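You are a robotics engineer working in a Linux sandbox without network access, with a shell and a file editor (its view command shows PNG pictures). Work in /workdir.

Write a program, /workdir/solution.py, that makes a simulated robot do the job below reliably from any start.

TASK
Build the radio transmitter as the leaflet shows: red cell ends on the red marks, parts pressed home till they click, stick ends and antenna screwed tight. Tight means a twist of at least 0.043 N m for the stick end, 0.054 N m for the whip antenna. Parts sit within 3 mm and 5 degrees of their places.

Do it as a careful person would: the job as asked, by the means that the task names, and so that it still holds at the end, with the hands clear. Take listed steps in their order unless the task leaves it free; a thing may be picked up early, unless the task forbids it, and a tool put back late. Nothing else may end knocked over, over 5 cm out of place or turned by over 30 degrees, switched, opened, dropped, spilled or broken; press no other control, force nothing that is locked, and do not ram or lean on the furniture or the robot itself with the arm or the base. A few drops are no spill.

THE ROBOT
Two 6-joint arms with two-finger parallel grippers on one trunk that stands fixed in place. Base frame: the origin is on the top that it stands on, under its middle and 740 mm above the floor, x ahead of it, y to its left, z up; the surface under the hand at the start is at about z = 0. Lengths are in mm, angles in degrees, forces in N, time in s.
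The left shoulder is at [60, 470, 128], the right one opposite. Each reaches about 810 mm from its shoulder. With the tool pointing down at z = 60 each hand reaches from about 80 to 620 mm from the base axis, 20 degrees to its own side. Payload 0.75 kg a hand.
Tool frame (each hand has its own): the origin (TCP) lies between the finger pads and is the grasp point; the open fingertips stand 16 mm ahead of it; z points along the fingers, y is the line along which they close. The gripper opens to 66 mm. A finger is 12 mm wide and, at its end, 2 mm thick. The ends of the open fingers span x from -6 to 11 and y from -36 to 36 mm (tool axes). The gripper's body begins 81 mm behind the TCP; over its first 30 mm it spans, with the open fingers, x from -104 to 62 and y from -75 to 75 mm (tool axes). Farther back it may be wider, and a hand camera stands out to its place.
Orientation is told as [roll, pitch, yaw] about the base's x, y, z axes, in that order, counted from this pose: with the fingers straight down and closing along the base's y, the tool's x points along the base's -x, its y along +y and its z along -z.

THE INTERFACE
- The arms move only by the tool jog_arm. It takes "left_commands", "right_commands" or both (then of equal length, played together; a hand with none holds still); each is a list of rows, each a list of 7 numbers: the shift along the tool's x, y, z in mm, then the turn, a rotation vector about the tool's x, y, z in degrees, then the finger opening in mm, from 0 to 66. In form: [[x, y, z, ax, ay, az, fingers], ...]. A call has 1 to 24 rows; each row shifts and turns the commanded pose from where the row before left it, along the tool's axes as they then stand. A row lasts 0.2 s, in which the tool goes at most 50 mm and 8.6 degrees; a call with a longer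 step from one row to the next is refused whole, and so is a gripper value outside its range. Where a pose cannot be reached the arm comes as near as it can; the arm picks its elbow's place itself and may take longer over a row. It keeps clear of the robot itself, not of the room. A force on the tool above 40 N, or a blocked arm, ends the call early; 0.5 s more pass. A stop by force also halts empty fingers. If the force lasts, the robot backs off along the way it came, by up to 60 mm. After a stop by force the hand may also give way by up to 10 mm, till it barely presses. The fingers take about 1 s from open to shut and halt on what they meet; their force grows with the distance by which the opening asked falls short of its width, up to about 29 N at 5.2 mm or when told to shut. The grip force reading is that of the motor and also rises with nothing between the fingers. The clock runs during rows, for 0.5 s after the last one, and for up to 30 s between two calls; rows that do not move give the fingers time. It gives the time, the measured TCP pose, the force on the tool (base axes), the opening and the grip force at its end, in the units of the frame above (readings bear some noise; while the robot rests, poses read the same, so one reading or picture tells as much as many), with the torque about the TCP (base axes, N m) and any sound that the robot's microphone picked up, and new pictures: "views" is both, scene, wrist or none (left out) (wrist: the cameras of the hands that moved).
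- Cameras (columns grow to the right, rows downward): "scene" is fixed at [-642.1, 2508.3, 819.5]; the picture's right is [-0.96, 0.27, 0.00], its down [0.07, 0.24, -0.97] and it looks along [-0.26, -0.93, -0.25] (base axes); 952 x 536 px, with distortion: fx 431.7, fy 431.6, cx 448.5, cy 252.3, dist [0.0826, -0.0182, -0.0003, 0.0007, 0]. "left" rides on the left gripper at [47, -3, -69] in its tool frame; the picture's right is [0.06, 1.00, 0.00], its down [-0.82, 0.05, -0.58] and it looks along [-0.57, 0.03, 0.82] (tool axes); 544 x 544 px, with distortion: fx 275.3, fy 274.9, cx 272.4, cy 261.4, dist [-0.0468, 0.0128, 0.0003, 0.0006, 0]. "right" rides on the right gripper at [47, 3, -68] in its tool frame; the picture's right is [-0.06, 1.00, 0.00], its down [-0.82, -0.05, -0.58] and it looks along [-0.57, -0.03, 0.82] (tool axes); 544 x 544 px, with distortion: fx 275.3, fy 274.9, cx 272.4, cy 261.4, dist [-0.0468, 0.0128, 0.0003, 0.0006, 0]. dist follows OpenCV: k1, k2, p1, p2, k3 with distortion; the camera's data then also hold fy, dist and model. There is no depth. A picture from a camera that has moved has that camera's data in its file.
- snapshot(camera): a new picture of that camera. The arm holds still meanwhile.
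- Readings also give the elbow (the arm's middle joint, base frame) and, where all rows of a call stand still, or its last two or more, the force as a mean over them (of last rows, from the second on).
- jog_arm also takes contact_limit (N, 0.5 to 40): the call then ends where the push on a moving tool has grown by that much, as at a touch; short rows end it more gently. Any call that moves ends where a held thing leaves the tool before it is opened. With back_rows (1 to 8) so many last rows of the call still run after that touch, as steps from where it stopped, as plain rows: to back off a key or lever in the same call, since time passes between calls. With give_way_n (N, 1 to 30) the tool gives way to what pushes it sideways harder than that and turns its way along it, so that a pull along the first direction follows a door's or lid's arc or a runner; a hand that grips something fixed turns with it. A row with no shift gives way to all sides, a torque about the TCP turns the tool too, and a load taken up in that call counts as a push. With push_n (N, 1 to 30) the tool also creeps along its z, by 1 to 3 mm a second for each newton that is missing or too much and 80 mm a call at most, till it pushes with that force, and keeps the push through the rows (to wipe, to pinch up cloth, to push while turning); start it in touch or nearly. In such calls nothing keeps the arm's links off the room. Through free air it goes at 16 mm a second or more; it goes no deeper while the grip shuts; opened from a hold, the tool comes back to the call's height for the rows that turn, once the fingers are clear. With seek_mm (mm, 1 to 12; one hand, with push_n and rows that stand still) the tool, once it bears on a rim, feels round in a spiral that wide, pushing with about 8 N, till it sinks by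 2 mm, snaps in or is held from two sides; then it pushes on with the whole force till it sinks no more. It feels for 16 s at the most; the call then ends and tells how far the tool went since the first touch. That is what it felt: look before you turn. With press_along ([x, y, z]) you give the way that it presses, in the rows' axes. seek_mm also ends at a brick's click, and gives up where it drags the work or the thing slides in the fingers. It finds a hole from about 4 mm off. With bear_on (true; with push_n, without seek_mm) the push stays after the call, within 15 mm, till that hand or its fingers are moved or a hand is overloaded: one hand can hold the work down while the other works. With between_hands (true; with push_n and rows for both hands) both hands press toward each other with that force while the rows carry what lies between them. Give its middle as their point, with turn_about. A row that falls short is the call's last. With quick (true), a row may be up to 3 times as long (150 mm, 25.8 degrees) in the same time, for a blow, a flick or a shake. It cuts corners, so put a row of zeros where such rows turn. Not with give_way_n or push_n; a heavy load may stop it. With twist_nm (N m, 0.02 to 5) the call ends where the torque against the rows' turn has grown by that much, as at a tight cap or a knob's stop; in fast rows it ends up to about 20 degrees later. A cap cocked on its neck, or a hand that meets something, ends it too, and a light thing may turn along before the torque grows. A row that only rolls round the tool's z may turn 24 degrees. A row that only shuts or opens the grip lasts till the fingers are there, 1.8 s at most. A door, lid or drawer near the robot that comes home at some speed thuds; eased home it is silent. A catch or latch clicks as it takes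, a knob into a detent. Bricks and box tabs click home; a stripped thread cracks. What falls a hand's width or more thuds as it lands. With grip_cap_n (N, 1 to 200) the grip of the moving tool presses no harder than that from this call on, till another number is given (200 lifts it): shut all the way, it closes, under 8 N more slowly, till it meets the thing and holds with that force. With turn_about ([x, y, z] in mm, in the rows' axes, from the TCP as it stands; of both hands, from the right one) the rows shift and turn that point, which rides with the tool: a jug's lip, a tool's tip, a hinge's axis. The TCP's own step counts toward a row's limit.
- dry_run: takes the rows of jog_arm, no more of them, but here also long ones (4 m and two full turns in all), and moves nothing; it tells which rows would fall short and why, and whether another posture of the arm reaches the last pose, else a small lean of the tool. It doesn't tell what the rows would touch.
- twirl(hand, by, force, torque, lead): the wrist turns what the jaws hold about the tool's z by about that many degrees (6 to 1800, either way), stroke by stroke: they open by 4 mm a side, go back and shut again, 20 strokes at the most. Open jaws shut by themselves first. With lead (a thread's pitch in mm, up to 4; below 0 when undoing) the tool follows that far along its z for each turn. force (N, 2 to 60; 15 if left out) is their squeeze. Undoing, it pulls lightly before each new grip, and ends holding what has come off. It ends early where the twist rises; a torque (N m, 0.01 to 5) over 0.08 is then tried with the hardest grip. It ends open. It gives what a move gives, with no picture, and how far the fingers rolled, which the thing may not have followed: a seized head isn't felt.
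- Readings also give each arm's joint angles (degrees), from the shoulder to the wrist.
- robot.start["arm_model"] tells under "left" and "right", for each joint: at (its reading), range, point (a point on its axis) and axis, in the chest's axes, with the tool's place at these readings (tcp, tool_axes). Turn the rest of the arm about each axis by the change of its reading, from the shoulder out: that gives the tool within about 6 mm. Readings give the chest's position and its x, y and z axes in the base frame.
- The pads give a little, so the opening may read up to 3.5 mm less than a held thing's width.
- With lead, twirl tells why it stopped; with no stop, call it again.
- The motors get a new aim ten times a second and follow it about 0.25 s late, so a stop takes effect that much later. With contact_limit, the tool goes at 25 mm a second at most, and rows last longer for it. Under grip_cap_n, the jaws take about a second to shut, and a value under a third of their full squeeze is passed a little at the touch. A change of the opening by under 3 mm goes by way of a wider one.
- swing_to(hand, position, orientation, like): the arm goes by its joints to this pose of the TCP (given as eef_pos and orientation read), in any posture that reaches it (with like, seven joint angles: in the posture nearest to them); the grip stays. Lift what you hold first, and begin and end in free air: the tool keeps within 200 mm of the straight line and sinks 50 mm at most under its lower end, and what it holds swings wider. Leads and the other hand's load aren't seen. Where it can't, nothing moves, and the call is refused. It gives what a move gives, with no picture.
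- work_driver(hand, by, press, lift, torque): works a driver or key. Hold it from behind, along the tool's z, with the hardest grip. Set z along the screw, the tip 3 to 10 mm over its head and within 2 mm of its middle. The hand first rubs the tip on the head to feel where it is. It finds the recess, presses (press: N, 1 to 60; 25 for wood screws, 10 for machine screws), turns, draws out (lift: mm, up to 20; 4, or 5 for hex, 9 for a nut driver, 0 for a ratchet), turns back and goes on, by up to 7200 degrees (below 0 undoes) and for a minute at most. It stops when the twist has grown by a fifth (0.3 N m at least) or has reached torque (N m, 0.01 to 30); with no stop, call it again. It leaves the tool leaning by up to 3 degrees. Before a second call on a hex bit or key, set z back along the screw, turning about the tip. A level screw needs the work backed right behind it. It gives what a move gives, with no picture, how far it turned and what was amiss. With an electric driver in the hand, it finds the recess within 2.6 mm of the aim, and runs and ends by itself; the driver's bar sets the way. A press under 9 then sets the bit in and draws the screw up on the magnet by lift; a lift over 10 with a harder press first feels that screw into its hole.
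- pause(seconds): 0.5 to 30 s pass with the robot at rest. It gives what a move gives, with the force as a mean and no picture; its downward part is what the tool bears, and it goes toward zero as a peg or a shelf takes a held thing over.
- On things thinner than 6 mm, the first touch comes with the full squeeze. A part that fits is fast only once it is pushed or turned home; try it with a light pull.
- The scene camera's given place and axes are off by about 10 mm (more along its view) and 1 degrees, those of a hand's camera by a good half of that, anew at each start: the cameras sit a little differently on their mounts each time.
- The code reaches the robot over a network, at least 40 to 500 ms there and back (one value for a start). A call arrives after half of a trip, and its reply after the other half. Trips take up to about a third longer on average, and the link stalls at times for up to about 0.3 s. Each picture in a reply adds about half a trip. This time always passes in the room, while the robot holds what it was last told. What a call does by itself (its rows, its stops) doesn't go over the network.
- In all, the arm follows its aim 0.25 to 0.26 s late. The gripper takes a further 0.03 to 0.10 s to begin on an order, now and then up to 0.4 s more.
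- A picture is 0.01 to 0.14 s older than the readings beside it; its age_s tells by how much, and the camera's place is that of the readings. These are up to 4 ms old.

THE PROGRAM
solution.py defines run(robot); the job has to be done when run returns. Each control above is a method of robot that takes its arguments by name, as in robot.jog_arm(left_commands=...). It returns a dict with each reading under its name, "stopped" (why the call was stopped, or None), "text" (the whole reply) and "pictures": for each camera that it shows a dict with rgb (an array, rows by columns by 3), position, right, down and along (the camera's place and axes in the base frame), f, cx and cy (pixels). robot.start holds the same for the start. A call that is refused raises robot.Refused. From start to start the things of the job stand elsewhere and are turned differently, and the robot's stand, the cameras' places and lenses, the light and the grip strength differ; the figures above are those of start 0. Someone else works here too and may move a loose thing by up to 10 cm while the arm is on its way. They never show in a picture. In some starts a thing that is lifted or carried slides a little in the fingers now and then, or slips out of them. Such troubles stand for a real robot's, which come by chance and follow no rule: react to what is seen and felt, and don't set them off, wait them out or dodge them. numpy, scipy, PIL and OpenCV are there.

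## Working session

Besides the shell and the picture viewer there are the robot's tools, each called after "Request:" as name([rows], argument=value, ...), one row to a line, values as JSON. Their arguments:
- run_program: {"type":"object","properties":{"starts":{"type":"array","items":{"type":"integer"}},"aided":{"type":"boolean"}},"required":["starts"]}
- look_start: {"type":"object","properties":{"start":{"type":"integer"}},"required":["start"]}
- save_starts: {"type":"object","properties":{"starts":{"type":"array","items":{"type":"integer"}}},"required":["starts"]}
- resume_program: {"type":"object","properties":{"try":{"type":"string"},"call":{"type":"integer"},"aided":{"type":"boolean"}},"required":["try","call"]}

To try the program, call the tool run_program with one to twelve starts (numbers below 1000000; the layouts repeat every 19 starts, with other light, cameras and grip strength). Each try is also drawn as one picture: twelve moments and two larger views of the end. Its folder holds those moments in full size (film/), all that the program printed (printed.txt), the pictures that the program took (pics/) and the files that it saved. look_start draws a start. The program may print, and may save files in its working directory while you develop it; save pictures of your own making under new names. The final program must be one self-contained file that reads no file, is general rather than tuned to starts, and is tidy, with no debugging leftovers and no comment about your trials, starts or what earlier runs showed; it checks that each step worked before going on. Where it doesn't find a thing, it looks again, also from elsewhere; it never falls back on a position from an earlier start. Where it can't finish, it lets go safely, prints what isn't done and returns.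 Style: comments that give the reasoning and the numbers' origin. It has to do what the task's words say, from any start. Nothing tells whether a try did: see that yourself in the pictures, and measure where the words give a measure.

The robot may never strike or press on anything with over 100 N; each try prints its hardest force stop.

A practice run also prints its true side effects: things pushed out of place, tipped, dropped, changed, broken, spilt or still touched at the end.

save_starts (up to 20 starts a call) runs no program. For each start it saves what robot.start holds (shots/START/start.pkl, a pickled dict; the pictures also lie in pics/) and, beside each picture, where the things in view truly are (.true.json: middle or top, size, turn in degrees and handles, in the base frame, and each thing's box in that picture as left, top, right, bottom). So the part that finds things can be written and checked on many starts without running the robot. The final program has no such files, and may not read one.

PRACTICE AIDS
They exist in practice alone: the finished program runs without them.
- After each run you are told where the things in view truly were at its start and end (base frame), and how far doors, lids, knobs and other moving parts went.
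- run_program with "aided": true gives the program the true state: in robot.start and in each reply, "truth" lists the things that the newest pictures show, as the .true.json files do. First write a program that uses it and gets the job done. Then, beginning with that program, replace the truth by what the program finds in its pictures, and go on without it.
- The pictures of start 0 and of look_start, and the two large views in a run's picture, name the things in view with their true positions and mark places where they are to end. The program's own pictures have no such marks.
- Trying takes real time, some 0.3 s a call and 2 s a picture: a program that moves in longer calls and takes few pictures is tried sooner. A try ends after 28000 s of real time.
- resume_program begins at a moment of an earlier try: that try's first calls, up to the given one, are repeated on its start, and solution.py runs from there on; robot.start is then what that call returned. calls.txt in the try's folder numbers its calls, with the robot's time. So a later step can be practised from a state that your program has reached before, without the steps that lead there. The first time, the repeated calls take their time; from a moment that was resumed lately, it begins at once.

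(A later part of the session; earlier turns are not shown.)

```bash
cd /workdir && cat src/f_survey.py src/g_table.py src/h_plan.py
```

```text
# ---------------------------------------------------------------- charts of the table

PITCH = 2.0  # mm between the points of a chart
CHART = np.mgrid[-40:760:PITCH, -600:660:PITCH, 9:10][..., 0].transpose(1, 2, 0)  # at half a part's height
COLOUR_PLANE = unit([[1, -1, 0], [1, 1, -2]])  # log colours without their brightness


def footprint(length, width, yaw, radius):
    """A turned rectangle on a square piece of chart, as the weights of a mean."""
    x, y = np.mgrid[-radius:radius + 1, -radius:radius + 1] * PITCH
    cosine, sine = np.cos(np.radians(yaw)), np.sin(np.radians(yaw))
    return (abs(x * cosine + y * sine) <= length / 2) & (abs(y * cosine - x * sine) <= width / 2)


class Chart:
    """A picture laid out over the table, with its colours told relative to the table's."""

    def __init__(self, picture):
        self.picture = picture
        points = apply(inverse(picture.camera), CHART)
        pixels, ranges = picture.project(points), np.linalg.norm(points, axis=-1)
        # Rays flatter than 35 degrees show things behind one another.
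        seen = picture.shows(pixels) & (points[..., 2] > 0.55 * ranges) & (picture.camera[2, 3] > 0.57 * ranges)
        self.window = ndimage.find_objects(ndimage.maximum_filter(seen, 21).astype(int))[0]
        self.seen = seen[self.window]
        tones = np.log(picture.sample(pixels[self.window]) + BLACK_LEVEL)
        sample = tones[self.seen][::7]
        table = np.median(sample, axis=0)
        for _ in range(3):  # the table's colour is the commonest
            apart = np.linalg.norm((sample - table) @ COLOUR_PLANE.T, axis=1)
            table = np.median(sample[apart <= np.percentile(apart, 40)], axis=0)
        self.colour = (tones - table) @ COLOUR_PLANE.T
        self.strength = np.linalg.norm(self.colour, axis=-1)
        # Shadows darken the table by up to 0.5 and glare pales it by 0.05; grey things differ by 0.15.
        self.covered = np.maximum(ramp(self.strength, 0.06, 0.1), ramp((table - tones).mean(-1), 0.55, 0.75))

    def likeness(self, colour):
        """How far each point has a colour; without one, how far it is grey, black or white."""
        if colour is None:
            return self.covered * ramp(self.strength, 0.35, 0.25) * ramp(self.colour[..., 1], 0.06, 0.02)
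        hue, strength = colour
        along, across = np.moveaxis(self.colour @ turn(Z * hue)[:2, :2], -1, 0)
        return ramp((along - 2.5 * abs(across)) / strength, 0.3, 0.5)

    def patches(self, size, colour, count=4):
        """The likeliest patches of a size and colour with bare table round them: merits and poses."""
        like, radius = self.likeness(colour), int((np.hypot(*size[:2]) / 2 + 22) / PITCH)
        # More of the same colour next to a patch means a larger thing; grey neighbours are common.
        inner = np.where(self.seen, like, 0).astype(np.float32)
        outer = np.where(self.seen, like * (2 if colour else 0.5) + self.covered / 2, 0.5).astype(np.float32)
        yaws = range(0, 180, 8 if size[0] > 100 else 15) if size[0] > 1.3 * size[1] else [0, 30, 60] if size[0] > 35 else [0]
        merits = []
        for yaw in yaws:
            core, near, far = (footprint(size[0] + more, size[1] + more, yaw, radius) for more in (-2, 12, 28))
            means = [cv2.filter2D(image, -1, area / area.sum()) for image, area in ((inner, core), (outer, far & ~near))]
            merits.append(means[0] - means[1])
        best = np.max(merits, axis=0)
        for _ in range(count):
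            row, column = np.unravel_index(best.argmax(), best.shape)
            if best[row, column] < 0.3:
                return
            yaw = yaws[np.argmax([merit[row, column] for merit in merits])]
            yield float(best[row, column]), level(*CHART[self.window][row, column, :2], 0, yaw)
            cv2.circle(best, (int(column), int(row)), int((size[1] / 2 + 12) / PITCH), 0, -1)


class Clutter:
    """Where the table is not bare, apart from the kit.  Pictures do not tell how tall that is.

    So it is taken as 35 mm tall at its edge, rising inward like the leaflets' slope of 54 degrees.
    """

    def __init__(self, charts=(), blocks=()):
        seen, bare = np.zeros((2, *CHART.shape[:2]), bool)
        for chart in charts:  # any picture that shows a point bare settles it; paper differs by 0.07
            seen[chart.window] |= chart.seen
            plain = np.linalg.norm(cv2.blur(chart.colour, (3, 3)), axis=-1) < 0.04
            bare[chart.window] |= chart.seen & plain & (chart.covered < 0.5)
        for x, y, yaw, half_x, half_y, _ in blocks:  # these are known better than by their outline
            local = apply(inverse(level(x, y, 0, yaw)), CHART)
            bare |= (abs(local[..., 0]) < half_x + 10) & (abs(local[..., 1]) < half_y + 10)
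        taken = ndimage.binary_closing(ndimage.binary_opening(seen & ~bare, iterations=2), iterations=5)
        depth = PITCH * (ndimage.distance_transform_edt(taken) - ndimage.distance_transform_edt(~taken))
        self.heights = 35 * ramp(depth, -7, 0) + 1.4 * np.maximum(depth, 0)
        self.free = PITCH * ndimage.distance_transform_edt(seen & ~taken)

    @staticmethod
    def index(points):
        cells = np.rint((np.asarray(points)[..., :2] - CHART[0, 0, :2]) / PITCH).astype(int)
        return tuple(np.clip(cells, 0, np.array(CHART.shape[:2]) - 1).T)

    def room(self, point):
        return self.free[self.index(point)]

    def risk(self, points):
        return (np.clip((self.heights[self.index(points)] - points[:, 2]).max(), 0, 48) / 12) ** 2


# ---------------------------------------------------------------- what lies where

# The robot's own parts on the table, as blocks: x, y, yaw, half length, half width, height.
STAND = [(0, 0, 0, 58, 58, 48), (0, 0, 0, 36, 36, 400), (60, 470, 0, 85, 85, 180), (60, -470, 0, 85, 85, 180)]


@dataclass(eq=False)
class Part:
    kind: Kind
    pose: np.ndarray  # in the base frame; in the case's once it is fitted
    stance: Stance = None  # while it is loose

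    def spot(self):
        """The level pose on the table at which it is loose."""
        pose = self.pose @ inverse(self.stance.rest)
        return level(*pose[:2, 3], 0, yaw_of(pose))

    def blocks(self, parent=np.eye(4)):
        pose, (length, width, height) = parent @ self.pose, self.kind.size
        x, y, z = pose[:3, 3]
        return [(x, y, yaw_of(pose), length / 2, width / 2, z + height), (x, y, 0, 4, 4, z + self.kind.top)]


def clearance(points, blocks):
    """The least distance of some points from some blocks; below 0 if one is inside."""
    x, y, yaw, half_x, half_y, top = np.transpose(blocks)
    east, north = points[:, :1] - x, points[:, 1:2] - y
    cosine, sine = np.cos(np.radians(yaw)), np.sin(np.radians(yaw))
    out = np.stack([np.abs(east * cosine + north * sine) - half_x, np.abs(north * cosine - east * sine) - half_y,
                    points[:, 2:] - top])
    return (np.linalg.norm(np.maximum(out, 0), axis=0) + np.minimum(out.max(0), 0)).min()


class Table:
    """The case, the parts on it, the parts still loose and whatever else is in the way."""

    def __init__(self):
        self.case = None
        self.loose, self.fitted = [], []
        self.decoys = []  # taken for parts from afar, but not borne out from close by
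        self.clutter = Clutter()

    def free_sites(self, kind):
        taken = [tuple(part.pose[:2, 3]) for part in self.fitted if part.kind is kind]
        return [site for site in kind.sites if site not in taken]

    def assembly(self):
        """The case's shape with the parts that are on it."""
        shape = Shape(CASE.spacing).add(CASE, np.eye(4))
        for part in self.fitted:
            shape.add(part.kind.shape, part.pose)
        return shape

    def see_case(self, picture, hider, hider_pose):
        """The case's pose as a close picture shows it, with the arm's present error in it."""
        shape = self.assembly().add(hider, inverse(self.case) @ hider_pose, edges=False)
        view = inverse(picture.camera) @ self.case
        starts = search_edges(picture, shape, [view], grid((view[:3, 0], 8, 1), (view[:3, 1], 8, 1)), 3)
        fit = fit_edges(picture, shape, starts[0], spread((5, 5, 1), (0.1, 0.1, 2))) if starts else Fit(view)
        seen = picture.camera @ fit.pose
        keep('case', None, [(p.kind.name, p.pose) for p in self.fitted], fit.pose, None, None)  # DEV
        say('   case', fit.support, fit.votes, gap(self.case, seen))  # DEV
        if fit.support < 0.3:
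            raise Trouble("the case is not where it was")
        self.case = level(*seen[:2, 3], 0, yaw_of(seen))
        return seen

    def blocks(self, without=None, on_case=False):
        """All that the hand must keep clear of; on the case, only what stands above its deck."""
        blocks = STAND + [block for part in self.loose if part is not without for block in part.blocks()]
        blocks += [block for part in self.fitted if part is not without for block in part.blocks(self.case)]
        if not on_case:
            blocks.append((*apply(self.case, 6 * Y)[:2], yaw_of(self.case), 95, 68, 40))
        return np.array(blocks)

    def room(self, point, without=None):
        """The radius of the bare table round a point."""
        return min(clearance(np.array([[*point[:2], 0]]), self.blocks(without)), self.clutter.room(point))


def match(picture, stance, spots, span):
    """The best fit of a part near any of some level poses on the table."""
    def fit(start, rise, tilt):
        prior = spread((8, 8, rise), (0.1, tilt, 10 if stance.kind.symmetry else 0.05), inverse(stance.rest))
        return fit_edges(picture, shape, start, prior, reaches=(4, 2.5, 2))

    view = inverse(picture.camera)
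    shape = stance.afar if picture.camera[2, 3] > 220 else stance.shape
    shifts = grid((view[:3, 0], span, 1.5), (view[:3, 1], span, 1.5))
    starts = search_edges(picture, shape, [view @ spot @ stance.rest for spot in spots], shifts, 2.5)
    best = max((fit(start, 0.25, 0.1) for start in starts), key=lambda one: one.support, default=Fit(view @ spots[0]))
    if stance.kind is CELL and starts:  # it may have rolled onto something thin; all else stands flat
        raised = fit(fit(best.pose, 4, 4).pose, 4, 4)
        if (picture.camera @ raised.pose)[2, 3] > 2 and raised.support > best.support + 0.03:
            return raised
    return best


def examine(charts, stance, spot):
    """Judge a patch by its edges in the nearest pictures (glare can spoil one): support and pose."""
    def remoteness(picture):
        corners = apply(inverse(picture.camera) @ spot, grid(*zip((X, Y), *[np.array(stance.size[:2]) / 2] * 2)) + Z * 9)
        return np.linalg.norm(corners[4]) / (picture.shows(picture.project(corners)).mean() ** 2 + 1e-3)

    period = stance.kind.symmetry or 10
    slim = stance.size[0] > 2 * stance.size[1]  # then the patch tells the yaw but for half a turn
    yaws = [half + yaw for half in range(0, period, 180) for yaw in range(-8, 9, 2)] if slim else range(0, period, 10)
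    pictures, best = sorted((chart.picture for chart in charts), key=remoteness), (0, spot)
    for picture in pictures[:3]:
        if best[0] < 0.8 and remoteness(picture) < 1.7 * remoteness(pictures[0]):
            fit = match(picture, stance, [spot @ level(0, 0, 0, yaw) for yaw in yaws], 9)
            best = (fit.support, picture.camera @ fit.pose) if fit.support > best[0] else best
    return best


def find_parts(charts, kinds, blocks, decoys=()):
    """Parts of these kinds, for which both colour and edges speak, outside the blocks."""
    def vacant(pose, others):
        return clearance(pose[None, :3, 3], [*blocks, *(block for part in others for block in part.blocks())]) > 6

    parts = []
    for stance in STANCES:
        missing, sightings, tried = kinds.count(stance.kind) - sum(part.kind is stance.kind for part in parts), [], []
        taken = parts + [decoy for decoy in decoys if decoy.kind is stance.kind]
        patches = [patch for chart in charts if missing for patch in chart.patches(stance.size, stance.colour)]
        for merit, spot in sorted(patches, key=lambda patch: -patch[0]):
            fresh = len(tried) < 12 and all(distance(spot, other) > 8 for other in tried)
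            if fresh and vacant(spot, taken + [part for _, part in sightings]):
                tried.append(spot)
                support, pose = examine(charts, stance, spot)
                if support > 0.6:
                    sightings.append((merit * support, Part(stance.kind, pose, stance)))
        for score, part in sorted(sightings, key=lambda sighting: -sighting[0]):
            part.score = score  # DEV
            if missing and score > 0.28 and vacant(part.pose, parts):
                parts.append(part)
                missing -= 1
            elif score: say('    spare', stance.kind.name, round(score, 2), part.pose[:2, 3].round())  # DEV
    return parts


def find_case(picture, shape):
    """The case's pose in the base frame, or None.  The camera's pose may be off by some degrees."""
    view, best = inverse(picture.camera), Fit(np.eye(4))
    shifts = grid((view[:3, 0], 28, 4), (view[:3, 1], 28, 4), (view[:3, 2], 20, 20))
    for _, spot in Chart(picture).patches((190, 136), None, 3):
        trials = [view @ spot @ level(0, 0, 0, half + yaw) for half in (0, 180) for yaw in range(-8, 9, 4)]
        for start in search_edges(picture, shape, trials, shifts, 4, 2):
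            fit = fit_edges(picture, shape, start, spread(30, 6), reaches=(10, 6, 4, 2))
            best = fit if fit.votes > best.votes else best
    say('   find case', best.support, best.votes)  # DEV
    seen = picture.camera @ best.pose
    return level(*seen[:2, 3], 0, yaw_of(seen)) if best.support > 0.6 and best.votes > 100 else None


# ---------------------------------------------------------------- choosing arm and grasp

LEANS = (0, 10, -10, 20, -20, 30, -30)  # about the fingers' line of closing; 30 degrees add 100 mm of reach
PLAY = 5.0  # between each open finger and the part
RELAY_COST = 9.0  # of setting a part down for a second grasp: as much as leaning 30 degrees


@dataclass
class Grasp:
    kind: Kind
    arm: Arm
    yaw: float  # of the tool, in the part's frame
    lean: float

    @property
    def width(self):
        return self.kind.size[1 if self.yaw % 180 == 0 else 0]

    @property
    def tool(self):
        """The tool's pose in the part's frame.  Round parts lie on the tool's axis, to be turned."""
        lowest_corner = 5 * abs(np.sin(np.radians(self.lean)))
        tips = self.kind.grip + lowest_corner
        tool = upright(0, 0, tips + TIP, self.yaw) @ frame(place=-X * PAD_MIDDLE * bool(self.kind.symmetry))
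        return leaned(tool, Z * (tips + 3), tool[:3, 1], self.lean)


@dataclass
class Plan:
    cost: float
    grasp: Grasp
    goal: np.ndarray  # the part's pose there: in the case's frame, or in the base frame for a relay
    relay: bool = False


def grasps(kind, arm):
    leans = LEANS[:5] if kind is ANTENNA else LEANS  # or its top would touch the camera
    every = [Grasp(kind, arm, yaw, lean) for lean in leans for yaw in range(0, 360, 90 if kind.symmetry else 30)]
    return [grasp for grasp in every if grasp.width + 2 * PLAY <= OPEN]


def strain(grasp, pose, rise, blocks, clutter):
    """How awkward it is to hold a part at a pose, coming from so far above; infinite if it cannot be."""
    arm, tool = grasp.arm, pose @ grasp.tool
    stretch, roll = max(arm.stretch(tool), arm.stretch(shifted(tool, Z * rise))), abs(arm.roll(tool))
    if not 200 < stretch < REACH - 3 or roll > 160:
        return np.inf
    points = apply(tool, gripper_points(grasp.width + 2 * PLAY))
    free = clearance(points, blocks)
    if free < -3:
        return np.inf
    return (max(stretch - 565, 0) / 25) ** 2 + (roll / 150) ** 4 + (max(7 - free, 0) / 2.5) ** 2 + clutter.risk(points)


def possible(grasp, pose, rise):
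    return all(grasp.arm.posture(shifted(pose @ grasp.tool, Z * z)) is not None for z in (0, rise))


class Planner:
    """Finds the easiest way of a part to a site, directly or by way of a bare spot on the table."""

    def __init__(self, table, arms, part, site):
        self.table, self.arms, self.part, self.kind = table, arms, part, part.kind
        self.around, self.on_case = table.blocks(part), table.blocks(part, on_case=True)
        self.goals = [level(*site, self.kind.seat, yaw) for yaw in range(0, 360, self.kind.symmetry or 30)]
        self.rise = self.kind.rim - self.kind.seat + 4  # the part comes from over its site's rim
        self.ends = {}

    def end(self, grasp):
        """The cheapest way to stand at the site with a grasp."""
        key = grasp.arm, grasp.yaw % (self.kind.symmetry or 30), grasp.lean
        if key not in self.ends:
            options = [(strain(grasp, self.table.case @ goal, self.rise, self.on_case, self.table.clutter), goal)
                       for goal in self.goals]
            self.ends[key] = grasp.yaw, sorted(options, key=lambda option: option[0])
        yaw, options = self.ends[key]
        for cost, goal in options:
            if cost < np.inf and possible(grasp, self.table.case @ goal @ level(0, 0, 0, yaw - grasp.yaw), self.rise):
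                return cost, goal @ level(0, 0, 0, yaw - grasp.yaw)
        return np.inf, None

    def starts(self, pose):
        """The grasps for the part at a pose, with their costs, the cheapest first."""
        options = [(strain(grasp, pose, self.kind.lift, self.around, self.table.clutter), grasp)
                   for arm in self.arms for grasp in grasps(self.kind, arm)]
        return sorted([option for option in options if option[0] < np.inf], key=lambda option: option[0])

    def direct(self, pose):
        """Leaning costs most here: it makes it harder to press and to see."""
        best = Plan(np.inf, None, None)
        options = [(cost + (grasp.lean / 10) ** 2, grasp) for cost, grasp in self.starts(pose)]
        for cost, grasp in sorted(options, key=lambda option: option[0]):
            if cost >= best.cost:
                break
            more, goal = self.end(grasp)
            if cost + more < best.cost and possible(grasp, pose, self.kind.lift):
                best = Plan(cost + more, grasp, goal)
        return best

    def spots(self, arms):
        """A few bare spots that are within easy reach of the arms."""
        radius = np.hypot(*self.kind.size[:2]) / 2
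        ranked = []
        for spot in (300, 0, 0) + grid((X, 180, 15), (Y, 330, 15)):
            reach = max(np.linalg.norm((spot - arm.chain.shoulder)[:2]) for arm in arms)
            if reach < 640:
                spare = self.table.room(spot, self.part) - radius
                way = np.linalg.norm(spot - self.part.pose[:3, 3])
                if spare > 10:
                    ranked.append((max(reach - 530, 0) / 15 + max(40 - spare, 0) / 5 + way / 200, spot))
        chosen = []
        for _, spot in sorted(ranked, key=lambda entry: entry[0]):
            if len(chosen) < 3 and all(np.linalg.norm(spot - other) > 50 for other in chosen):
                chosen.append(spot)
        return chosen

    def relay(self):
        best = Plan(np.inf, None, None)
        firsts = sorted(((cost + abs(grasp.lean) / 15, grasp) for cost, grasp in self.starts(self.part.pose)),
                        key=lambda option: option[0])
        firsts = list(islice(((cost, grasp) for cost, grasp in firsts if possible(grasp, self.part.pose, self.kind.lift)), 3))
        last = min(self.arms, key=lambda arm: distance(self.table.case @ self.goals[0], frame(place=arm.chain.shoulder)))
        for spot in self.spots([firsts[0][1].arm, last]) if firsts else []:
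            for yaw in range(0, 360, 30) if self.kind.symmetry else [0]:
                onward = self.direct(level(*spot, yaw))
                for (cost, grasp), turned in product(firsts, [0] if self.kind.symmetry else range(0, 360, 30)):
                    pose = level(*spot, yaw + turned)
                    cost += RELAY_COST + onward.cost + strain(grasp, pose, self.kind.lift, self.around, self.table.clutter)
                    if cost < best.cost and possible(grasp, pose, self.kind.lift):
                        best = Plan(cost, grasp, pose, relay=True)
        return best

    def refuge(self, grasp):
        """Where a part that is held with this grasp is best put down."""
        poses = [level(*spot, yaw) for spot in self.spots([grasp.arm]) for yaw in range(0, 360, 30)]
        return min(poses, key=lambda pose: strain(grasp, pose, self.kind.lift, self.around, self.table.clutter))

    def best(self):
        direct = self.direct(self.part.pose)
        return direct if direct.cost <= RELAY_COST + 1 else min(direct, self.relay(), key=lambda plan: plan.cost)
```

```bash
cd /workdir && cat src/i_hand.py
```

```text
# ---------------------------------------------------------------- handling a part

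CRUISE = 100.0  # fingertips and loads travel this high: over the antenna (90 mm), the tallest thing near
PRESSES = (10, 18, 25, 31, 37)  # N; the clips take from 8 to 31, and the arm stops at 40


def travel(arm, target, load=None, **options):
    """Straight up, across above everything, and down to the target."""
    def aloft(pose):
        lowest = (pose @ load.pose)[2, 3] if load else apply(pose, Z * TIP)[2]
        return arm.pulled_in(shifted(pose, Z * max(CRUISE - lowest, 0)))

    arm.move(aloft(arm.pose), aloft(target), target, pace=(30, 45, 25), **options)


def withdraw(arm, kind):
    """Rise from round a part, and look back at it from above."""
    rises = kind.lift / 2, kind.lift, kind.hover
    return arm.look(*(arm.leaned_out(shifted(arm.pose, Z * rise)) for rise in rises), pace=(8, 10, 20))


def press_until_snap(arm, point):
    """Press harder and harder until a clip is heard; then take the load off the arm."""
    for force in PRESSES:
        if "snap" in arm.sounds:
            break
        try:
            arm.bear(force, point)
        except Trouble:
            break  # the arm's own limit on force
        say('   press', force, apply(arm.pose, Z * TIP), 'F', np.array(arm.reply[arm.side + '_contact_force']), arm.sounds)  # DEV
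    arm.bear(0, point)
    return "snap" in arm.sounds


class Load:
    """A part between the fingers."""

    def __init__(self, grasp, part):
        self.grasp, self.part, self.kind, self.arm = grasp, part, grasp.kind, grasp.arm
        # The pads centre the part and square it; only along them does it stay where it stood.
        ideal, standing = inverse(grasp.tool), inverse(self.arm.pose) @ part.pose
        self.pose = shifted(ideal, (standing - ideal)[:3, 3] * (1, 0, 1))  # in the tool's frame
        self.measured = False
        self.offset = np.zeros(2)  # by how much it is aimed aside, against the arm's drift on the way down

    @property
    def place(self):
        return self.arm.pose @ self.pose

    def held(self):
        return self.arm.opening == 0 and -4.5 < self.arm.width - self.grasp.width < 3

    def check(self):
        if not self.held():
            raise Trouble(f"the {self.kind.name} is not in the fingers")

    def see(self, picture, shape=None):
        """Measure how the part sits in the fingers.

        The first picture has the plain table behind it.  Over the case, edges behind the part can make
        it seem nearer than it is, so a later picture counts only if it shows a slide or a pivot.
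        """
        self.check()
        shape, tool = shape or self.kind.shape, inverse(self.arm.chain.mount())
        axes = inverse(self.pose) @ frame(place=Z * (TIP - 4))
        about_pads = np.linalg.inv(carry(axes))

        def prior(shift, pivot):
            leeway = 0.25 if self.measured else 1  # between the pads it can only slide and pivot
            return about_pads.T @ spread((shift, 0.5 * leeway, shift), (0.7 * leeway, pivot, leeway)) @ about_pads

        before = tool @ self.pose
        fit = fit_edges(picture, shape, before, prior(0.7, 2), reaches=(4, 2.5, 2))
        if fit.support < 0.6:
            trials = [tool @ leaned(self.pose, Z * (TIP - 4), Y, angle) for angle in range(-24, 25, 4)]
            for start in search_edges(picture, shape, trials, grid((tool[:3, 0], 8, 1), (tool[:3, 2], 9, 1.5)), 3):
                other = fit_edges(picture, shape, start, prior(3, 5))
                fit = other if other.support > fit.support + 0.12 else fit
        was, now = (picture.project(apply(pose, Z * self.kind.size[2])) for pose in (before, fit.pose))
        moved = np.linalg.norm(now - was) > 1.8 or np.linalg.norm(gap(before, fit.pose)[3:]) * self.kind.size[0] > 110
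        say('   held', fit.support, fit.votes, 'change', gap(before, fit.pose), 'vs ideal', gap(inverse(self.grasp.tool), inverse(tool) @ fit.pose), 'w', self.arm.width, 'SLID' * int(moved and self.measured))  # DEV
        if fit.support > 0.4 and (moved or not self.measured):
            self.pose, self.measured = inverse(tool) @ fit.pose, True
        keep('held', self.arm.side, self.kind.name, tool @ self.pose, self.arm.chain.mount(), self.arm.width)  # DEV

    def tool_for(self, place):
        return place @ inverse(self.pose)

    def sink(self, base, *heights, pace=3):
        """Move down over a pose, perhaps into touch, and learn how the arm drifts meanwhile."""
        self.arm.move(*(self.tool_for(base @ level(*self.offset, z)) for z in heights), pace=pace, free=False)
        place = gap(base, self.place)
        self.offset = np.clip(self.offset - 0.4 * place[:2], -1.5, 1.5)
        say('   sink to', heights[-1], place, 'aim', self.offset, 'F', np.array(self.arm.reply[self.arm.side + '_contact_force']))  # DEV
        return place[2]

    def lower(self, base, floor, stride=5.0):
        """Go down over a pose until the part stops or is at the floor.

        The force reading is too rough for a touch, but the arm is soft: a stride that is blocked
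        presses with no more than some 2 N for each mm.
        """
        while (before := gap(base, self.place)[2]) > floor + 0.7:
            wanted = max(before - stride, floor - 1.5)
            if before - self.sink(base, wanted) < 0.4 * (before - wanted):
                return

    def release(self):
        self.arm.grip(self.grasp.width + 2 * PLAY)


def pick(part, grasp):
    """Take a part that has just been seen from above."""
    arm, lift = grasp.arm, part.kind.lift

    def over(height):
        return shifted(part.pose @ grasp.tool, Z * height)

    arm.move(over(lift), pace=10)
    arm.settle(over(lift), (2, 4, 2))
    arm.move(over(3), pace=8)
    arm.move(over(0), pace=8)
    arm.settle(over(0), (1, 1, 1))
    say('   down', np.array(arm.miss(over(0))))  # DEV
    arm.grip(0)
    return Load(grasp, part)


def set_down(load, goal):
    """Stand a part on the table, and return a picture of it from above."""
    arm = load.arm
    travel(arm, arm.pulled_in(load.tool_for(shifted(goal, Z * 20))), load, views="wrist")
    load.see(arm.picture())
    arm.move(load.tool_for(shifted(goal, Z * 5)), pace=6)
    load.lower(goal, -4, stride=3.5)
    load.part.pose, load.part.stance = level(*load.place[:2, 3], 0, yaw_of(load.place)), STANDING[load.kind]
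    arm.bear(0, load.place[:3, 3])  # or the arm would jump as it lets go
    load.release()
    return withdraw(arm, load.kind)


# ---------------------------------------------------------------- fitting a part

STROKE = 160.0  # the last joint turns this far each way for a screw; its stops are at 175
# The pads slip at about 0.006 N m for each N of squeeze.  A screw is run down with so light a grip
# that the jolt at its end cannot turn the case, and only then tightened, slowly and with a firm one.
LIGHT_GRIP, SNUG, FIRM_GRIP = 10.0, 0.035, 24.0
TIGHTER = 1.4  # the twist asked for over the twist needed


class Fitting:
    """One part on its way into its place on the case.  The goal is its pose there."""

    def __init__(self, table, arm, kind, goal):
        self.table, self.arm, self.kind, self.goal = table, arm, kind, goal
        self.below = shifted(goal, -Z * kind.seat)
        self.site = table.case @ self.below  # on the table under the goal, as this arm last saw it

    def among(self, pose):
        """The part's shape with all that can hide it at a pose over the site."""
        shape = Shape(self.kind.shape.spacing).add(self.kind.shape, np.eye(4))
        return shape.add(self.table.assembly(), inverse(self.below @ pose), edges=False)

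    def see(self, load):
        """Part and case are measured in one picture, so the arm's errors drop out between them."""
        picture = self.arm.picture()
        load.see(picture, self.among(inverse(self.site) @ load.place))
        self.site = self.table.see_case(picture, self.kind.shape, load.place) @ self.below
        say('  seen offset', gap(self.site, load.place))  # DEV
        return gap(self.site, load.place)

    def enter(self, load):
        """Line the part up just over its place and let it down; if it lands on the rim, start over."""
        def over(height):
            return load.tool_for(self.site @ level(0, 0, kind.rim + height))

        arm, kind = self.arm, self.kind
        travel(arm, arm.pulled_in(over(18)), load, views="wrist")
        self.see(load)
        for attempt in range(7):
            for height in (4.5, 4, 3.5):
                arm.move(over(height), pace=6, views="wrist")
                offset = self.see(load)
                if np.hypot(*offset[:2]) < 0.9 and abs(offset[5]) * kind.size[0] < 40:
                    break
            load.sink(self.site, kind.rim + 2.5, kind.rim - 2.5, pace=2.5)
            load.lower(self.site, kind.seat)
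            arm.look()
            offset = self.see(load)
            highest = offset[2] + np.radians(abs(offset[3:5])) @ kind.size[1::-1] / 2
            if highest < kind.gate or "snap" in arm.sounds:
                say('  ENTERED', kind.name, attempt, highest)  # DEV
                return
            say('  BLOCKED', kind.name, highest)  # DEV
            arm.move(over(10), pace=6, free=False, rest=1)
        raise Trouble(f"the {kind.name} does not go into its place")

    def inspect(self, picture, heights):
        """The part's offset from its site, once let go, and how well the picture bears that out."""
        self.site = self.table.see_case(picture, self.kind.shape, self.site @ level(0, 0, heights[0])) @ self.below
        view, prior = inverse(picture.camera) @ self.site, spread((0.7, 0.7, 1.5), (1, 1, 1.5 if self.kind.symmetry else 0.1))
        fit = max((fit_edges(picture, self.among(level(0, 0, z)), view @ level(0, 0, z), prior, reaches=(3, 2, 2))
                   for z in heights), key=lambda one: one.support)
        keep('left', None, self.kind.name, fit.pose, None, None)  # DEV
        say('  LEFT AT', self.kind.name, fit.support, fit.votes, gap(view, fit.pose))  # DEV
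        return gap(view, fit.pose), fit.support

    def stance(self, tips, yaw):
        """The most upright pose in reach with the fingertips at a height over the site."""
        return self.arm.leaned_out(upright(*apply(self.site, Z * (tips + TIP)), yaw))

    def push_home(self, yaw):
        """Press on the part's top with both fingertips, next to its edges and clear of any knob."""
        arm, kind = self.arm, self.kind
        arm.opening = 3 if kind is CELL else kind.size[1] - 6
        top = kind.gate + kind.size[2]
        arm.move(self.stance(top + 12, yaw), self.stance(top + 4, yaw), pace=8)
        arm.settle(self.stance(top + 4, yaw), (1, 2, 2))
        for tips in np.arange(top, top + kind.seat - kind.gate - 3, -3):
            arm.move(self.stance(tips, yaw), pace=3, free=False)
            if apply(arm.pose, Z * TIP)[2] > tips + 2:
                break
        return press_until_snap(arm, apply(arm.pose, Z * TIP))

    def screw(self):
        """Come down round the part and turn it, stroke by stroke, till the twist rises."""
        arm, kind, height, snug = self.arm, self.kind, self.kind.seat + 1, False
        arm.opening, yaw = kind.size[0] + 2 * PLAY, arm.bearing(self.stance(height, 0)) + STROKE
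        hover = self.stance(height + kind.grip + kind.hover, yaw)
        travel(arm, hover, views="wrist")
        self.inspect(arm.picture(), (height, height - 3))
        arm.settle(self.stance(height + kind.grip + kind.hover, yaw), (2, 4, 2))
        arm.move(*(self.stance(height + kind.grip + rise, yaw) for rise in (kind.lift, kind.lift / 2, 0)), pace=8)
        for stroke in range(14):
            arm.opening = kind.size[0] + 2 * PLAY
            arm.spin(-STROKE, views="wrist")
            offset, support = self.inspect(arm.picture(), (height, height - 1.5))
            height = offset[2] if support > 0.5 else height
            target = self.stance(height + kind.grip, yaw)
            say('  centre', np.array(arm.miss(target)), lean_of(target))  # DEV
            arm.settle(target, (1.2, 2.5, 1.5), 2)
            arm.grip(0, FIRM_GRIP if snug else LIGHT_GRIP)
            arm.bear(2, apply(arm.pose, Z * TIP), rest=0)
            say('  gripped', arm.width, arm.reply[arm.side + '_gripper_force'], np.array(arm.miss(target)))  # DEV
            if abs(arm.width - kind.size[0]) > 4:
                raise Trouble(f"the {kind.name} is not on its stud")
            if not snug:  # the thread is six turns long, so seven strokes should do
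                snug = arm.spin(STROKE, 16, twist_nm=SNUG) or stroke > 6
            elif arm.spin(60 - STROKE, 3, twist_nm=TIGHTER * kind.twist):
                say('  TIGHT', stroke, arm.joints[5] * arm.clockwise + STROKE, np.array(arm.reply[arm.side + '_ft_torque']), arm.sounds)  # DEV
                arm.grip(kind.size[0] + 2 * PLAY)
                return
            else:
                snug = False
            say('  stroke', stroke, snug, arm.joints[5] * arm.clockwise + STROKE, np.array(arm.miss(target)), np.array(arm.reply[arm.side + '_ft_torque']), arm.sounds)  # DEV
        raise Trouble(f"the {kind.name} does not get tight")
```

```bash
cd /workdir && cat src/j_job.py; cat dev/build.sh dev/full.py; cat dev/cs.py; cat dev/held2.py; cat dev/hov.py
```

```text
# ---------------------------------------------------------------- the job

# Places to look from, as distance and angle from a shoulder.  They were chosen so that the two
# cameras together see every spot that a hand can reach at least twice.
LOOKOUTS = ((200, 15), (175, 40), (200, 80), (380, 75), (470, 55), (450, 15), (325, 25))
# Views of the case that tell the arm's errors apart: turn of the hand, height and outward lean.
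CALIBRATION_VIEWS = ((0, 160, 0), (80, 130, 0), (-80, 130, 0), (0, 125, 20), (150, 140, 5))


def lookout(arm, radius, angle, height=260):
    yaw = -np.sign(arm.chain.shoulder[1]) * angle
    x, y, _ = arm.chain.shoulder + radius * turn(Z * yaw) @ X
    return upright(x, y, height, yaw)


class Job:
    def __init__(self, robot):
        self.arms = [Arm(robot, side) for side in ("left", "right")]
        self.table = Table()
        self.load = None

    def park(self, arm):
        rest = lookout(arm, 230, 25, 200)
        if distance(arm.pose, rest) > 20:
            travel(arm, rest, rest=0)

    def call_up(self, arm):
        """One arm works at a time; the other waits at its own side."""
        for other in self.arms:
            if other is not arm:
                self.park(other)

    def look_from(self, arm, pose):
        self.call_up(arm)
        arm.opening = OPEN
        travel(arm, pose, views="wrist")
        return arm.picture()

    def find_tool(self, arm):
        """Measure how the camera sits on its mount, from the fingers in its pictures."""
        for angle in (25, 60, 0):
            arm.opening = OPEN
            views = [(arm.look(lookout(arm, 230, angle, 200)), finger_shape(arm.width))]
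            for opening in (40, 15):
                arm.grip(opening)
                views.append((arm.look(), finger_shape(arm.width)))
            fit = find_fingers(arm.chain, views)
            say(arm.side, 'fingers', fit.support)  # DEV
            if fit.support > 0.8:
                arm.chain.errors[MOUNT] = gap(arm.chain.given_mount, inverse(fit.pose))
                return fit
        raise Trouble(f"the {arm.side} camera does not show the fingers")

    def locate_case(self):
        for place, arm in product(((400, 55), (300, 45), *LOOKOUTS), self.arms):
            case = find_case(self.look_from(arm, lookout(arm, *place)), self.table.assembly())
            if case is not None:
                self.table.case = case
                return
        raise Trouble("the case is not to be found")

    def sight_case(self, arm, turned, height, lean):
        middle = apply(self.table.case, (0, 6, DECK))
        bearing = arm.bearing(upright(*middle, 0))
        pose = upright(*middle[:2], height, bearing + turned) @ frame(place=-10 * X)
        poses = (leaned(pose, middle, np.cross(turn(Z * bearing) @ X, Z), angle) for angle in range(lean, 45, 3))
        pose = next((pose for pose in poses if arm.stretch(pose) < REACH and arm.posture(pose) is not None), None)
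        if pose is None:
            return Fit(np.eye(4))
        picture = self.look_from(arm, pose)
        trials = [frame(turn(Z * roll)) @ inverse(picture.camera) @ self.table.case for roll in range(-8, 9, 4)]
        starts = search_edges(picture, CASE, trials, grid((X, 48, 4), (Y, 48, 4), (Z, 15, 15)), 5)
        return max((fit_edges(picture, CASE, start, spread(30, 6), reaches=(12, 8, 5, 3, 2)) for start in starts),
                   key=lambda fit: fit.votes, default=Fit(np.eye(4)))

    def calibrate(self):
        """Learn each arm's errors from the case.  It must stand still meanwhile, or this starts over."""
        fingers = {arm.chain: self.find_tool(arm) for arm in self.arms[::-1]}
        for _ in range(3):
            self.locate_case()
            sights, misfits = [], [0]
            for arm, view in product(self.arms, CALIBRATION_VIEWS):
                fit = self.sight_case(arm, *view)
                if fit.support > 0.7:
                    sights.append((arm.chain, arm.joints, fit))
                    self.table.case, misfits = calibrate(sights, fingers, self.table.case)
                    arm.take(arm.reply)
                say(arm.side, view, 'sight', fit.support, fit.votes, float(max(misfits)))  # DEV
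            if max(misfits) < 2.5 and all(sum(sight[0] is chain for sight in sights) >= 3 for chain in fingers):
                return
        raise Trouble("the arms' readings and the pictures do not agree")

    def survey(self):
        """Find all parts that are still loose; where one is missing, look again from other places."""
        table, charts = self.table, []
        wanted = [kind for kind in LEAFLET for _ in table.free_sites(kind)]
        for further, aside, height in ((0, 0, 260), (-20, 12, 210), (15, -15, 230)):
            for arm, (radius, angle) in product(self.arms, LOOKOUTS):
                charts.append(Chart(self.look_from(arm, lookout(arm, radius + further, angle + aside, height))))
            table.loose = []
            table.loose = find_parts(charts, wanted, table.blocks(), table.decoys)
            say('SURVEY', len(table.loose), len(wanted), *['%s %d,%d,%d %.2f;' % (p.kind.name, *p.pose[:2, 3], yaw_of(p.pose), p.score) for p in table.loose])  # DEV
            if len(table.loose) == len(wanted):
                break
            table.decoys = []  # one of them may have been the real part after all
        table.clutter = Clutter(charts, table.blocks())

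    def see_part(self, picture, part):
        """Measure a loose part from close by.  From afar its front may have been mistaken."""
        yaws = range(0, part.kind.symmetry or 90, 180 if part.kind is CELL else 15 if part.kind is BUTTON else 90)
        fit = match(picture, part.stance, [part.spot() @ level(0, 0, 0, yaw) for yaw in yaws], 12)
        keep('pick', None, part.kind.name, fit.pose, None, None)  # DEV
        say('   part', fit.support, fit.votes, gap(part.pose, picture.camera @ fit.pose))  # DEV
        if fit.support > 0.55:
            part.pose = picture.camera @ fit.pose
        return fit.support > 0.55

    def approach(self, part, grasp):
        """Hover over a part and measure it; tell whether it is still as it was planned for."""
        arm, planned = grasp.arm, part.pose
        hover = shifted(planned @ grasp.tool, Z * part.kind.hover)
        self.call_up(arm)
        arm.opening = grasp.width + 2 * PLAY
        travel(arm, arm.pulled_in(hover), views="wrist")
        if not self.see_part(arm.picture(), part):
            # Glare can blot it out, but not from another side as well.
            if not self.see_part(arm.look(arm.pulled_in(shifted(hover, Z * 25 + hover[:3, 0] * 35))), part):
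                self.table.decoys.append(part)
                raise Trouble(f"the {part.kind.name} is not where it was")
        change = gap(planned, part.pose)
        return np.hypot(*change[:2]) < 10 and abs(change[5]) < 12

    def fetch(self, kind):
        """Bring a part of this kind into a hand that can set it in its place; return its pose there."""
        table = self.table
        for _ in range(6):
            plan, part = min(((Planner(table, self.arms, part, site).best(), part) for part in table.loose
                              if part.kind is kind for site in table.free_sites(kind)),
                             key=lambda entry: entry[0].cost, default=(None, None))
            if part is None or plan.grasp is None:
                raise Trouble(f"no {kind.name} is within reach")
            say('PLAN', kind.name, part.pose[:2, 3], plan.grasp.arm.side, plan.grasp.yaw, plan.grasp.lean, plan.cost, 'relay' if plan.relay else '', plan.goal[:2, 3], yaw_of(plan.goal))  # DEV
            if not self.approach(part, plan.grasp):
                continue
            arm, load = plan.grasp.arm, pick(part, plan.grasp)
            load.check()
            self.load = load
            load.see(withdraw(arm, kind))
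            if not plan.relay:
                return plan.goal
            self.see_part(set_down(load, plan.goal), part)
            self.load = None
        raise Trouble(f"the {kind.name} does not get to the case")

    def install(self, kind):
        goal = self.fetch(kind)
        load, arm = self.load, self.load.arm
        fitting, arm.sounds = Fitting(self.table, arm, kind, goal), ""
        fitting.enter(load)
        if kind.twist or kind is GIMBAL:  # a gimbal has no clip: its bezel holds it
            arm.bear(0, load.place[:3, 3])
            home = True
        else:
            home = press_until_snap(arm, apply(load.place, Z * kind.grip))
        load.release()
        self.load = None
        self.table.loose.remove(load.part)
        fitting.inspect(withdraw(arm, kind), (kind.seat, kind.seat + 4))
        if kind.twist:  # the arm that can stand straightest over it
            arm = fitting.arm = min(self.arms, key=lambda one: max(one.stretch(upright(*fitting.site[:2, 3], 80, 0)), 585) - (one is arm))
            self.call_up(arm)
            fitting.screw()
            fitting.inspect(withdraw(arm, kind), (kind.seat - 2, kind.seat - 4))
        if not home:
            say('  NO SNAP', kind.name)  # DEV
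            home = fitting.push_home(yaw_of(fitting.site) + load.grasp.yaw)
            fitting.inspect(withdraw(arm, kind), (kind.seat, kind.seat + 4))
        say('  DONE', kind.name, home, arm.sounds)  # DEV
        self.table.fitted.append(Part(kind, goal))

    def put_down(self):
        load, self.load = self.load, None
        set_down(load, Planner(self.table, self.arms, load.part, load.kind.sites[0]).refuge(load.grasp))

    def recover(self):
        """After a step has failed: empty the hands and look at everything afresh."""
        if self.load and self.load.held():
            self.put_down()
        self.load = None
        self.locate_case()
        self.survey()

    def build(self):
        self.calibrate()
        self.survey()
        self.assemble()  # DEV

    def assemble(self):  # DEV
        for kind in LEAFLET:
            failures = 0
            while self.table.free_sites(kind):
                PROXY.save(self)  # DEV
                try:
                    self.install(kind)
                except Trouble as trouble:
                    print(f"Trouble: {trouble}.")
                    say('TROUBLE', trouble)  # DEV
                    failures += 1
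                    if failures > 5:
                        raise
                    self.recover()

    def finish(self):
        """Leave the hands empty and clear, and tell what is not done."""
        if self.load and self.load.held():
            self.put_down()
        for arm in self.arms:
            arm.grip(max(arm.opening, arm.width + 2 * PLAY))
            self.park(arm)
        missing = [kind.name for kind in LEAFLET for _ in self.table.free_sites(kind)]
        print("Not fitted: " + ", ".join(missing) + "." if missing else "The transmitter is built.")


def run(robot):
    job = Job(robot)
    for stage in job.build, job.finish:
        try:
            stage()
        except Trouble as trouble:
            print(f"Giving up: {trouble}.")
#!/bin/bash
# usage: build.sh experiment.py [python lines]   (development wrapper: the program is loaded as module "prog")
cd /workdir; B=builds/b$(date +%d%H%M%S).py; (cat src/[a-y]_*.py dev/proxy.py; echo "$2"; cat $1) > $B; python -m py_compile $B || exit 1
cat > solution.py <<F
import importlib.util,sys
spec=importlib.util.spec_from_file_location('prog','/workdir/$B');m=importlib.util.module_from_spec(spec);sys.modules['prog']=m;spec.loader.exec_module(m)
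run=m.run
F
import traceback
_run=run
def run(robot):
    robot=Proxy(robot)
    try: _run(robot)
    except Exception: say(traceback.format_exc());raise
    say('END')
# benchmark of the close case fit.  Each sample: picture, fitted parts, hider, estimate before, truth
from held import *
from multiprocessing import Pool
def samples(run):
    C={c[0]:c for c in calls(run)};F=fits(run);arms={a.side:a for a in state(run,0).arms};prev=None
    for i,f in enumerate(F):
        if f[1]!='case': continue
        r=C[f[0]][3];arm=arms[[k for k in r['pictures'] if k!='scene'][0]];other=[g for g in F[max(i-2,0):i+2] if g[0]==f[0] and g[1] in('held','left')]
        ct=[t for t in r['truth'] if 'case' in t['name']]
        if other and ct: yield dict(run=run[-2:],n=f[0],reply=r,arm=arm,fitted=[Part(KINDS[k],P) for k,P in f[3]],fit=f[4],tag=other[0][1],kind=KINDS[other[0][3]],part=other[0][4],true=level(*ct[0]['centre'][:2],0,ct[0]['yaw'])@level(0,-6))
def setup(d):
    arm=d['arm'];arm.take(d['reply']);pic=arm.picture();t=Table();t.fitted=d['fitted'];W=pic.camera@d['fit'];t.case=level(*W[:2,3],0,yaw_of(W));return pic,t
def groups(run):
    out={}
    for d in list(samples(run))[::3]:
        pic,t=setup(d);hid=t.assembly().add(d['kind'].shape,inverse(d['fit'])@d['part'],edges=False)
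        for name,sh,P in [('case',CASE,np.eye(4))]+[(p.kind.name,p.kind.shape,p.pose) for p in t.fitted]:
            s=Shape(2.).add(sh,P);s.solids=hid.solids;p,uv,n,ti,w=s.outline(pic,d['fit'])
            if len(p)<3: continue
            off,st=pic.edges(uv,n,ti,2);good=(abs(off)<1)&(st>.0875);q=apply(inverse(P),p)
            if name=='case': key=np.where(abs(q[:,1]-73)<.1,'front',np.where(abs(q[:,1]+16)<.1,'back',np.where(abs(abs(q[:,0])-94)<.1,'side',np.where(q[:,2]>29,'pocket',np.where(q[:,1]<-20,'red','gold')))))
            else: key=np.where(q[:,2]<.1,'foot',np.where(q[:,2]<KINDS[name].size[2]-1.5,'flank','top'))
            for k in set(key): m=key==k;out.setdefault((name,k),[]).append((w[m].sum(),(w*good)[m].sum(),(w*good*off)[m].sum()))
    return out
if __name__=='__main__':
    R={}
    for o in Pool(2).map(groups,sorted(glob.glob('/workdir/runs/024*'))):
        for k,v in o.items(): R.setdefault(k,[]).extend(v)
    for k in sorted(R): a=np.array(R[k]);print(*k,'n',len(a),'weight %.0f support %.2f offset %.2f'%(a[:,0].mean(),a[:,1].sum()/a[:,0].sum(),a[:,2].sum()/a[:,1].sum()))
from held import *
from multiprocessing import Pool
def replay(run):
    rows=[]
    for s in seqs(run):
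        arm,kind=s[0]['arm'],s[0]['kind'];load=Load.__new__(Load);load.kind,load.arm=kind,arm;load.check=lambda:None;load.grasp=Grasp(kind,arm,0,0)
        load.measured=False;load.pose=arm.chain.mount()@s[0]['fit']
        for i,d in enumerate(s):
            arm.take(d['reply']);pic=arm.picture();shape=None;g=load.pose
            if d['case'] is not None:
                t=Table();t.fitted=[Part(KINDS[k],P) for k,P in d['case'][3]]
                shape=Shape(kind.shape.spacing).add(kind.shape,np.eye(4)).add(t.assembly(),inverse(inverse(arm.chain.mount())@load.pose)@d['case'][4],edges=False)
            sup=[];core.say=lambda *a:sup.append(a[1]) if 'held' in a[0] else None
            load.see(pic,shape);T=inverse(arm.chain.mount())@load.pose;a,b,e=versus(d,T)
            # the tilt that truth tells includes a cell's roll
            rows.append((run[-2:],kind.name,d['n'],i,a,b,*e,sup[-1],g is not load.pose and i>0,T))
    return rows
if __name__=='__main__':
    R=sum(Pool(2).map(replay,sorted(sum((glob.glob('/workdir/runs/'+r+'*') for r in sys.argv[1:]),[]))),[]);pickle.dump(R,open('/workdir/tmp/held.pkl','wb'))
    for k in KINDS:
        r=[x for x in R if x[1]==k and not (k=='cell' and x[5]>30)]
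        if not r: continue
        A=np.array([x[4:11] for x in r],float);dt=abs(A[:,0]-A[:,1])
        print('%-10s n %3d tilt err mean %.2f >2.5: %2d  xy rms %.2f z mean %.2f sd %.2f support %.2f p10 %.2f slid %d'%(k,len(r),np.nanmean(dt),(dt>2.5).sum(),np.sqrt(np.nanmean(A[:,2]**2+A[:,3]**2)),np.nanmean(A[:,4]),np.nanstd(A[:,4]),A[:,5].mean(),np.percentile(A[:,5],10),A[:,6].sum()),' '.join('%s:%d%s'%(x[0],x[2],'S'*x[10]) for x in r if abs(x[4]-x[5])>2.5 or x[10])[:230])
# replay the close looks at loose parts
from held import *
from multiprocessing import Pool
def rp(run):
    C={c[0]:c for c in calls(run)};job=state(run,0);arms={a.side:a for a in job.arms};out=[]
    for f in fits(run):
        if f[1]!='pick' or (len(sys.argv)>2 and f[3] not in sys.argv[2:]): continue
        r=C[f[0]][3];arm=arms[[k for k in r['pictures'] if k!='scene'][0]];arm.take(r);pic=arm.picture();k=KINDS[f[3]];W=pic.camera@f[4]
        st=STANCES[5] if k is ANTENNA and W[2,3]>3 else STANDING[k];p=Part(k,W@level(3,-4,0,2),st);sup=[];core.say=lambda *a:sup.append(a[1])
        job.see_part(pic,p);out.append((run[-2:],f[0],k.name,sup[0],gap(W,p.pose)))
    return out
R=sum(Pool(2).map(rp,sorted(glob.glob('/workdir/runs/'+sys.argv[1]+'*'))),[])
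for k in KINDS:
    r=[x for x in R if x[2]==k]
    if r: print(k,len(r),np.percentile([x[3] for x in r],[0,10,50]),' '.join('%s:%d %.2f'%(x[0],x[1],x[3]) for x in r if x[3]<.65))
```

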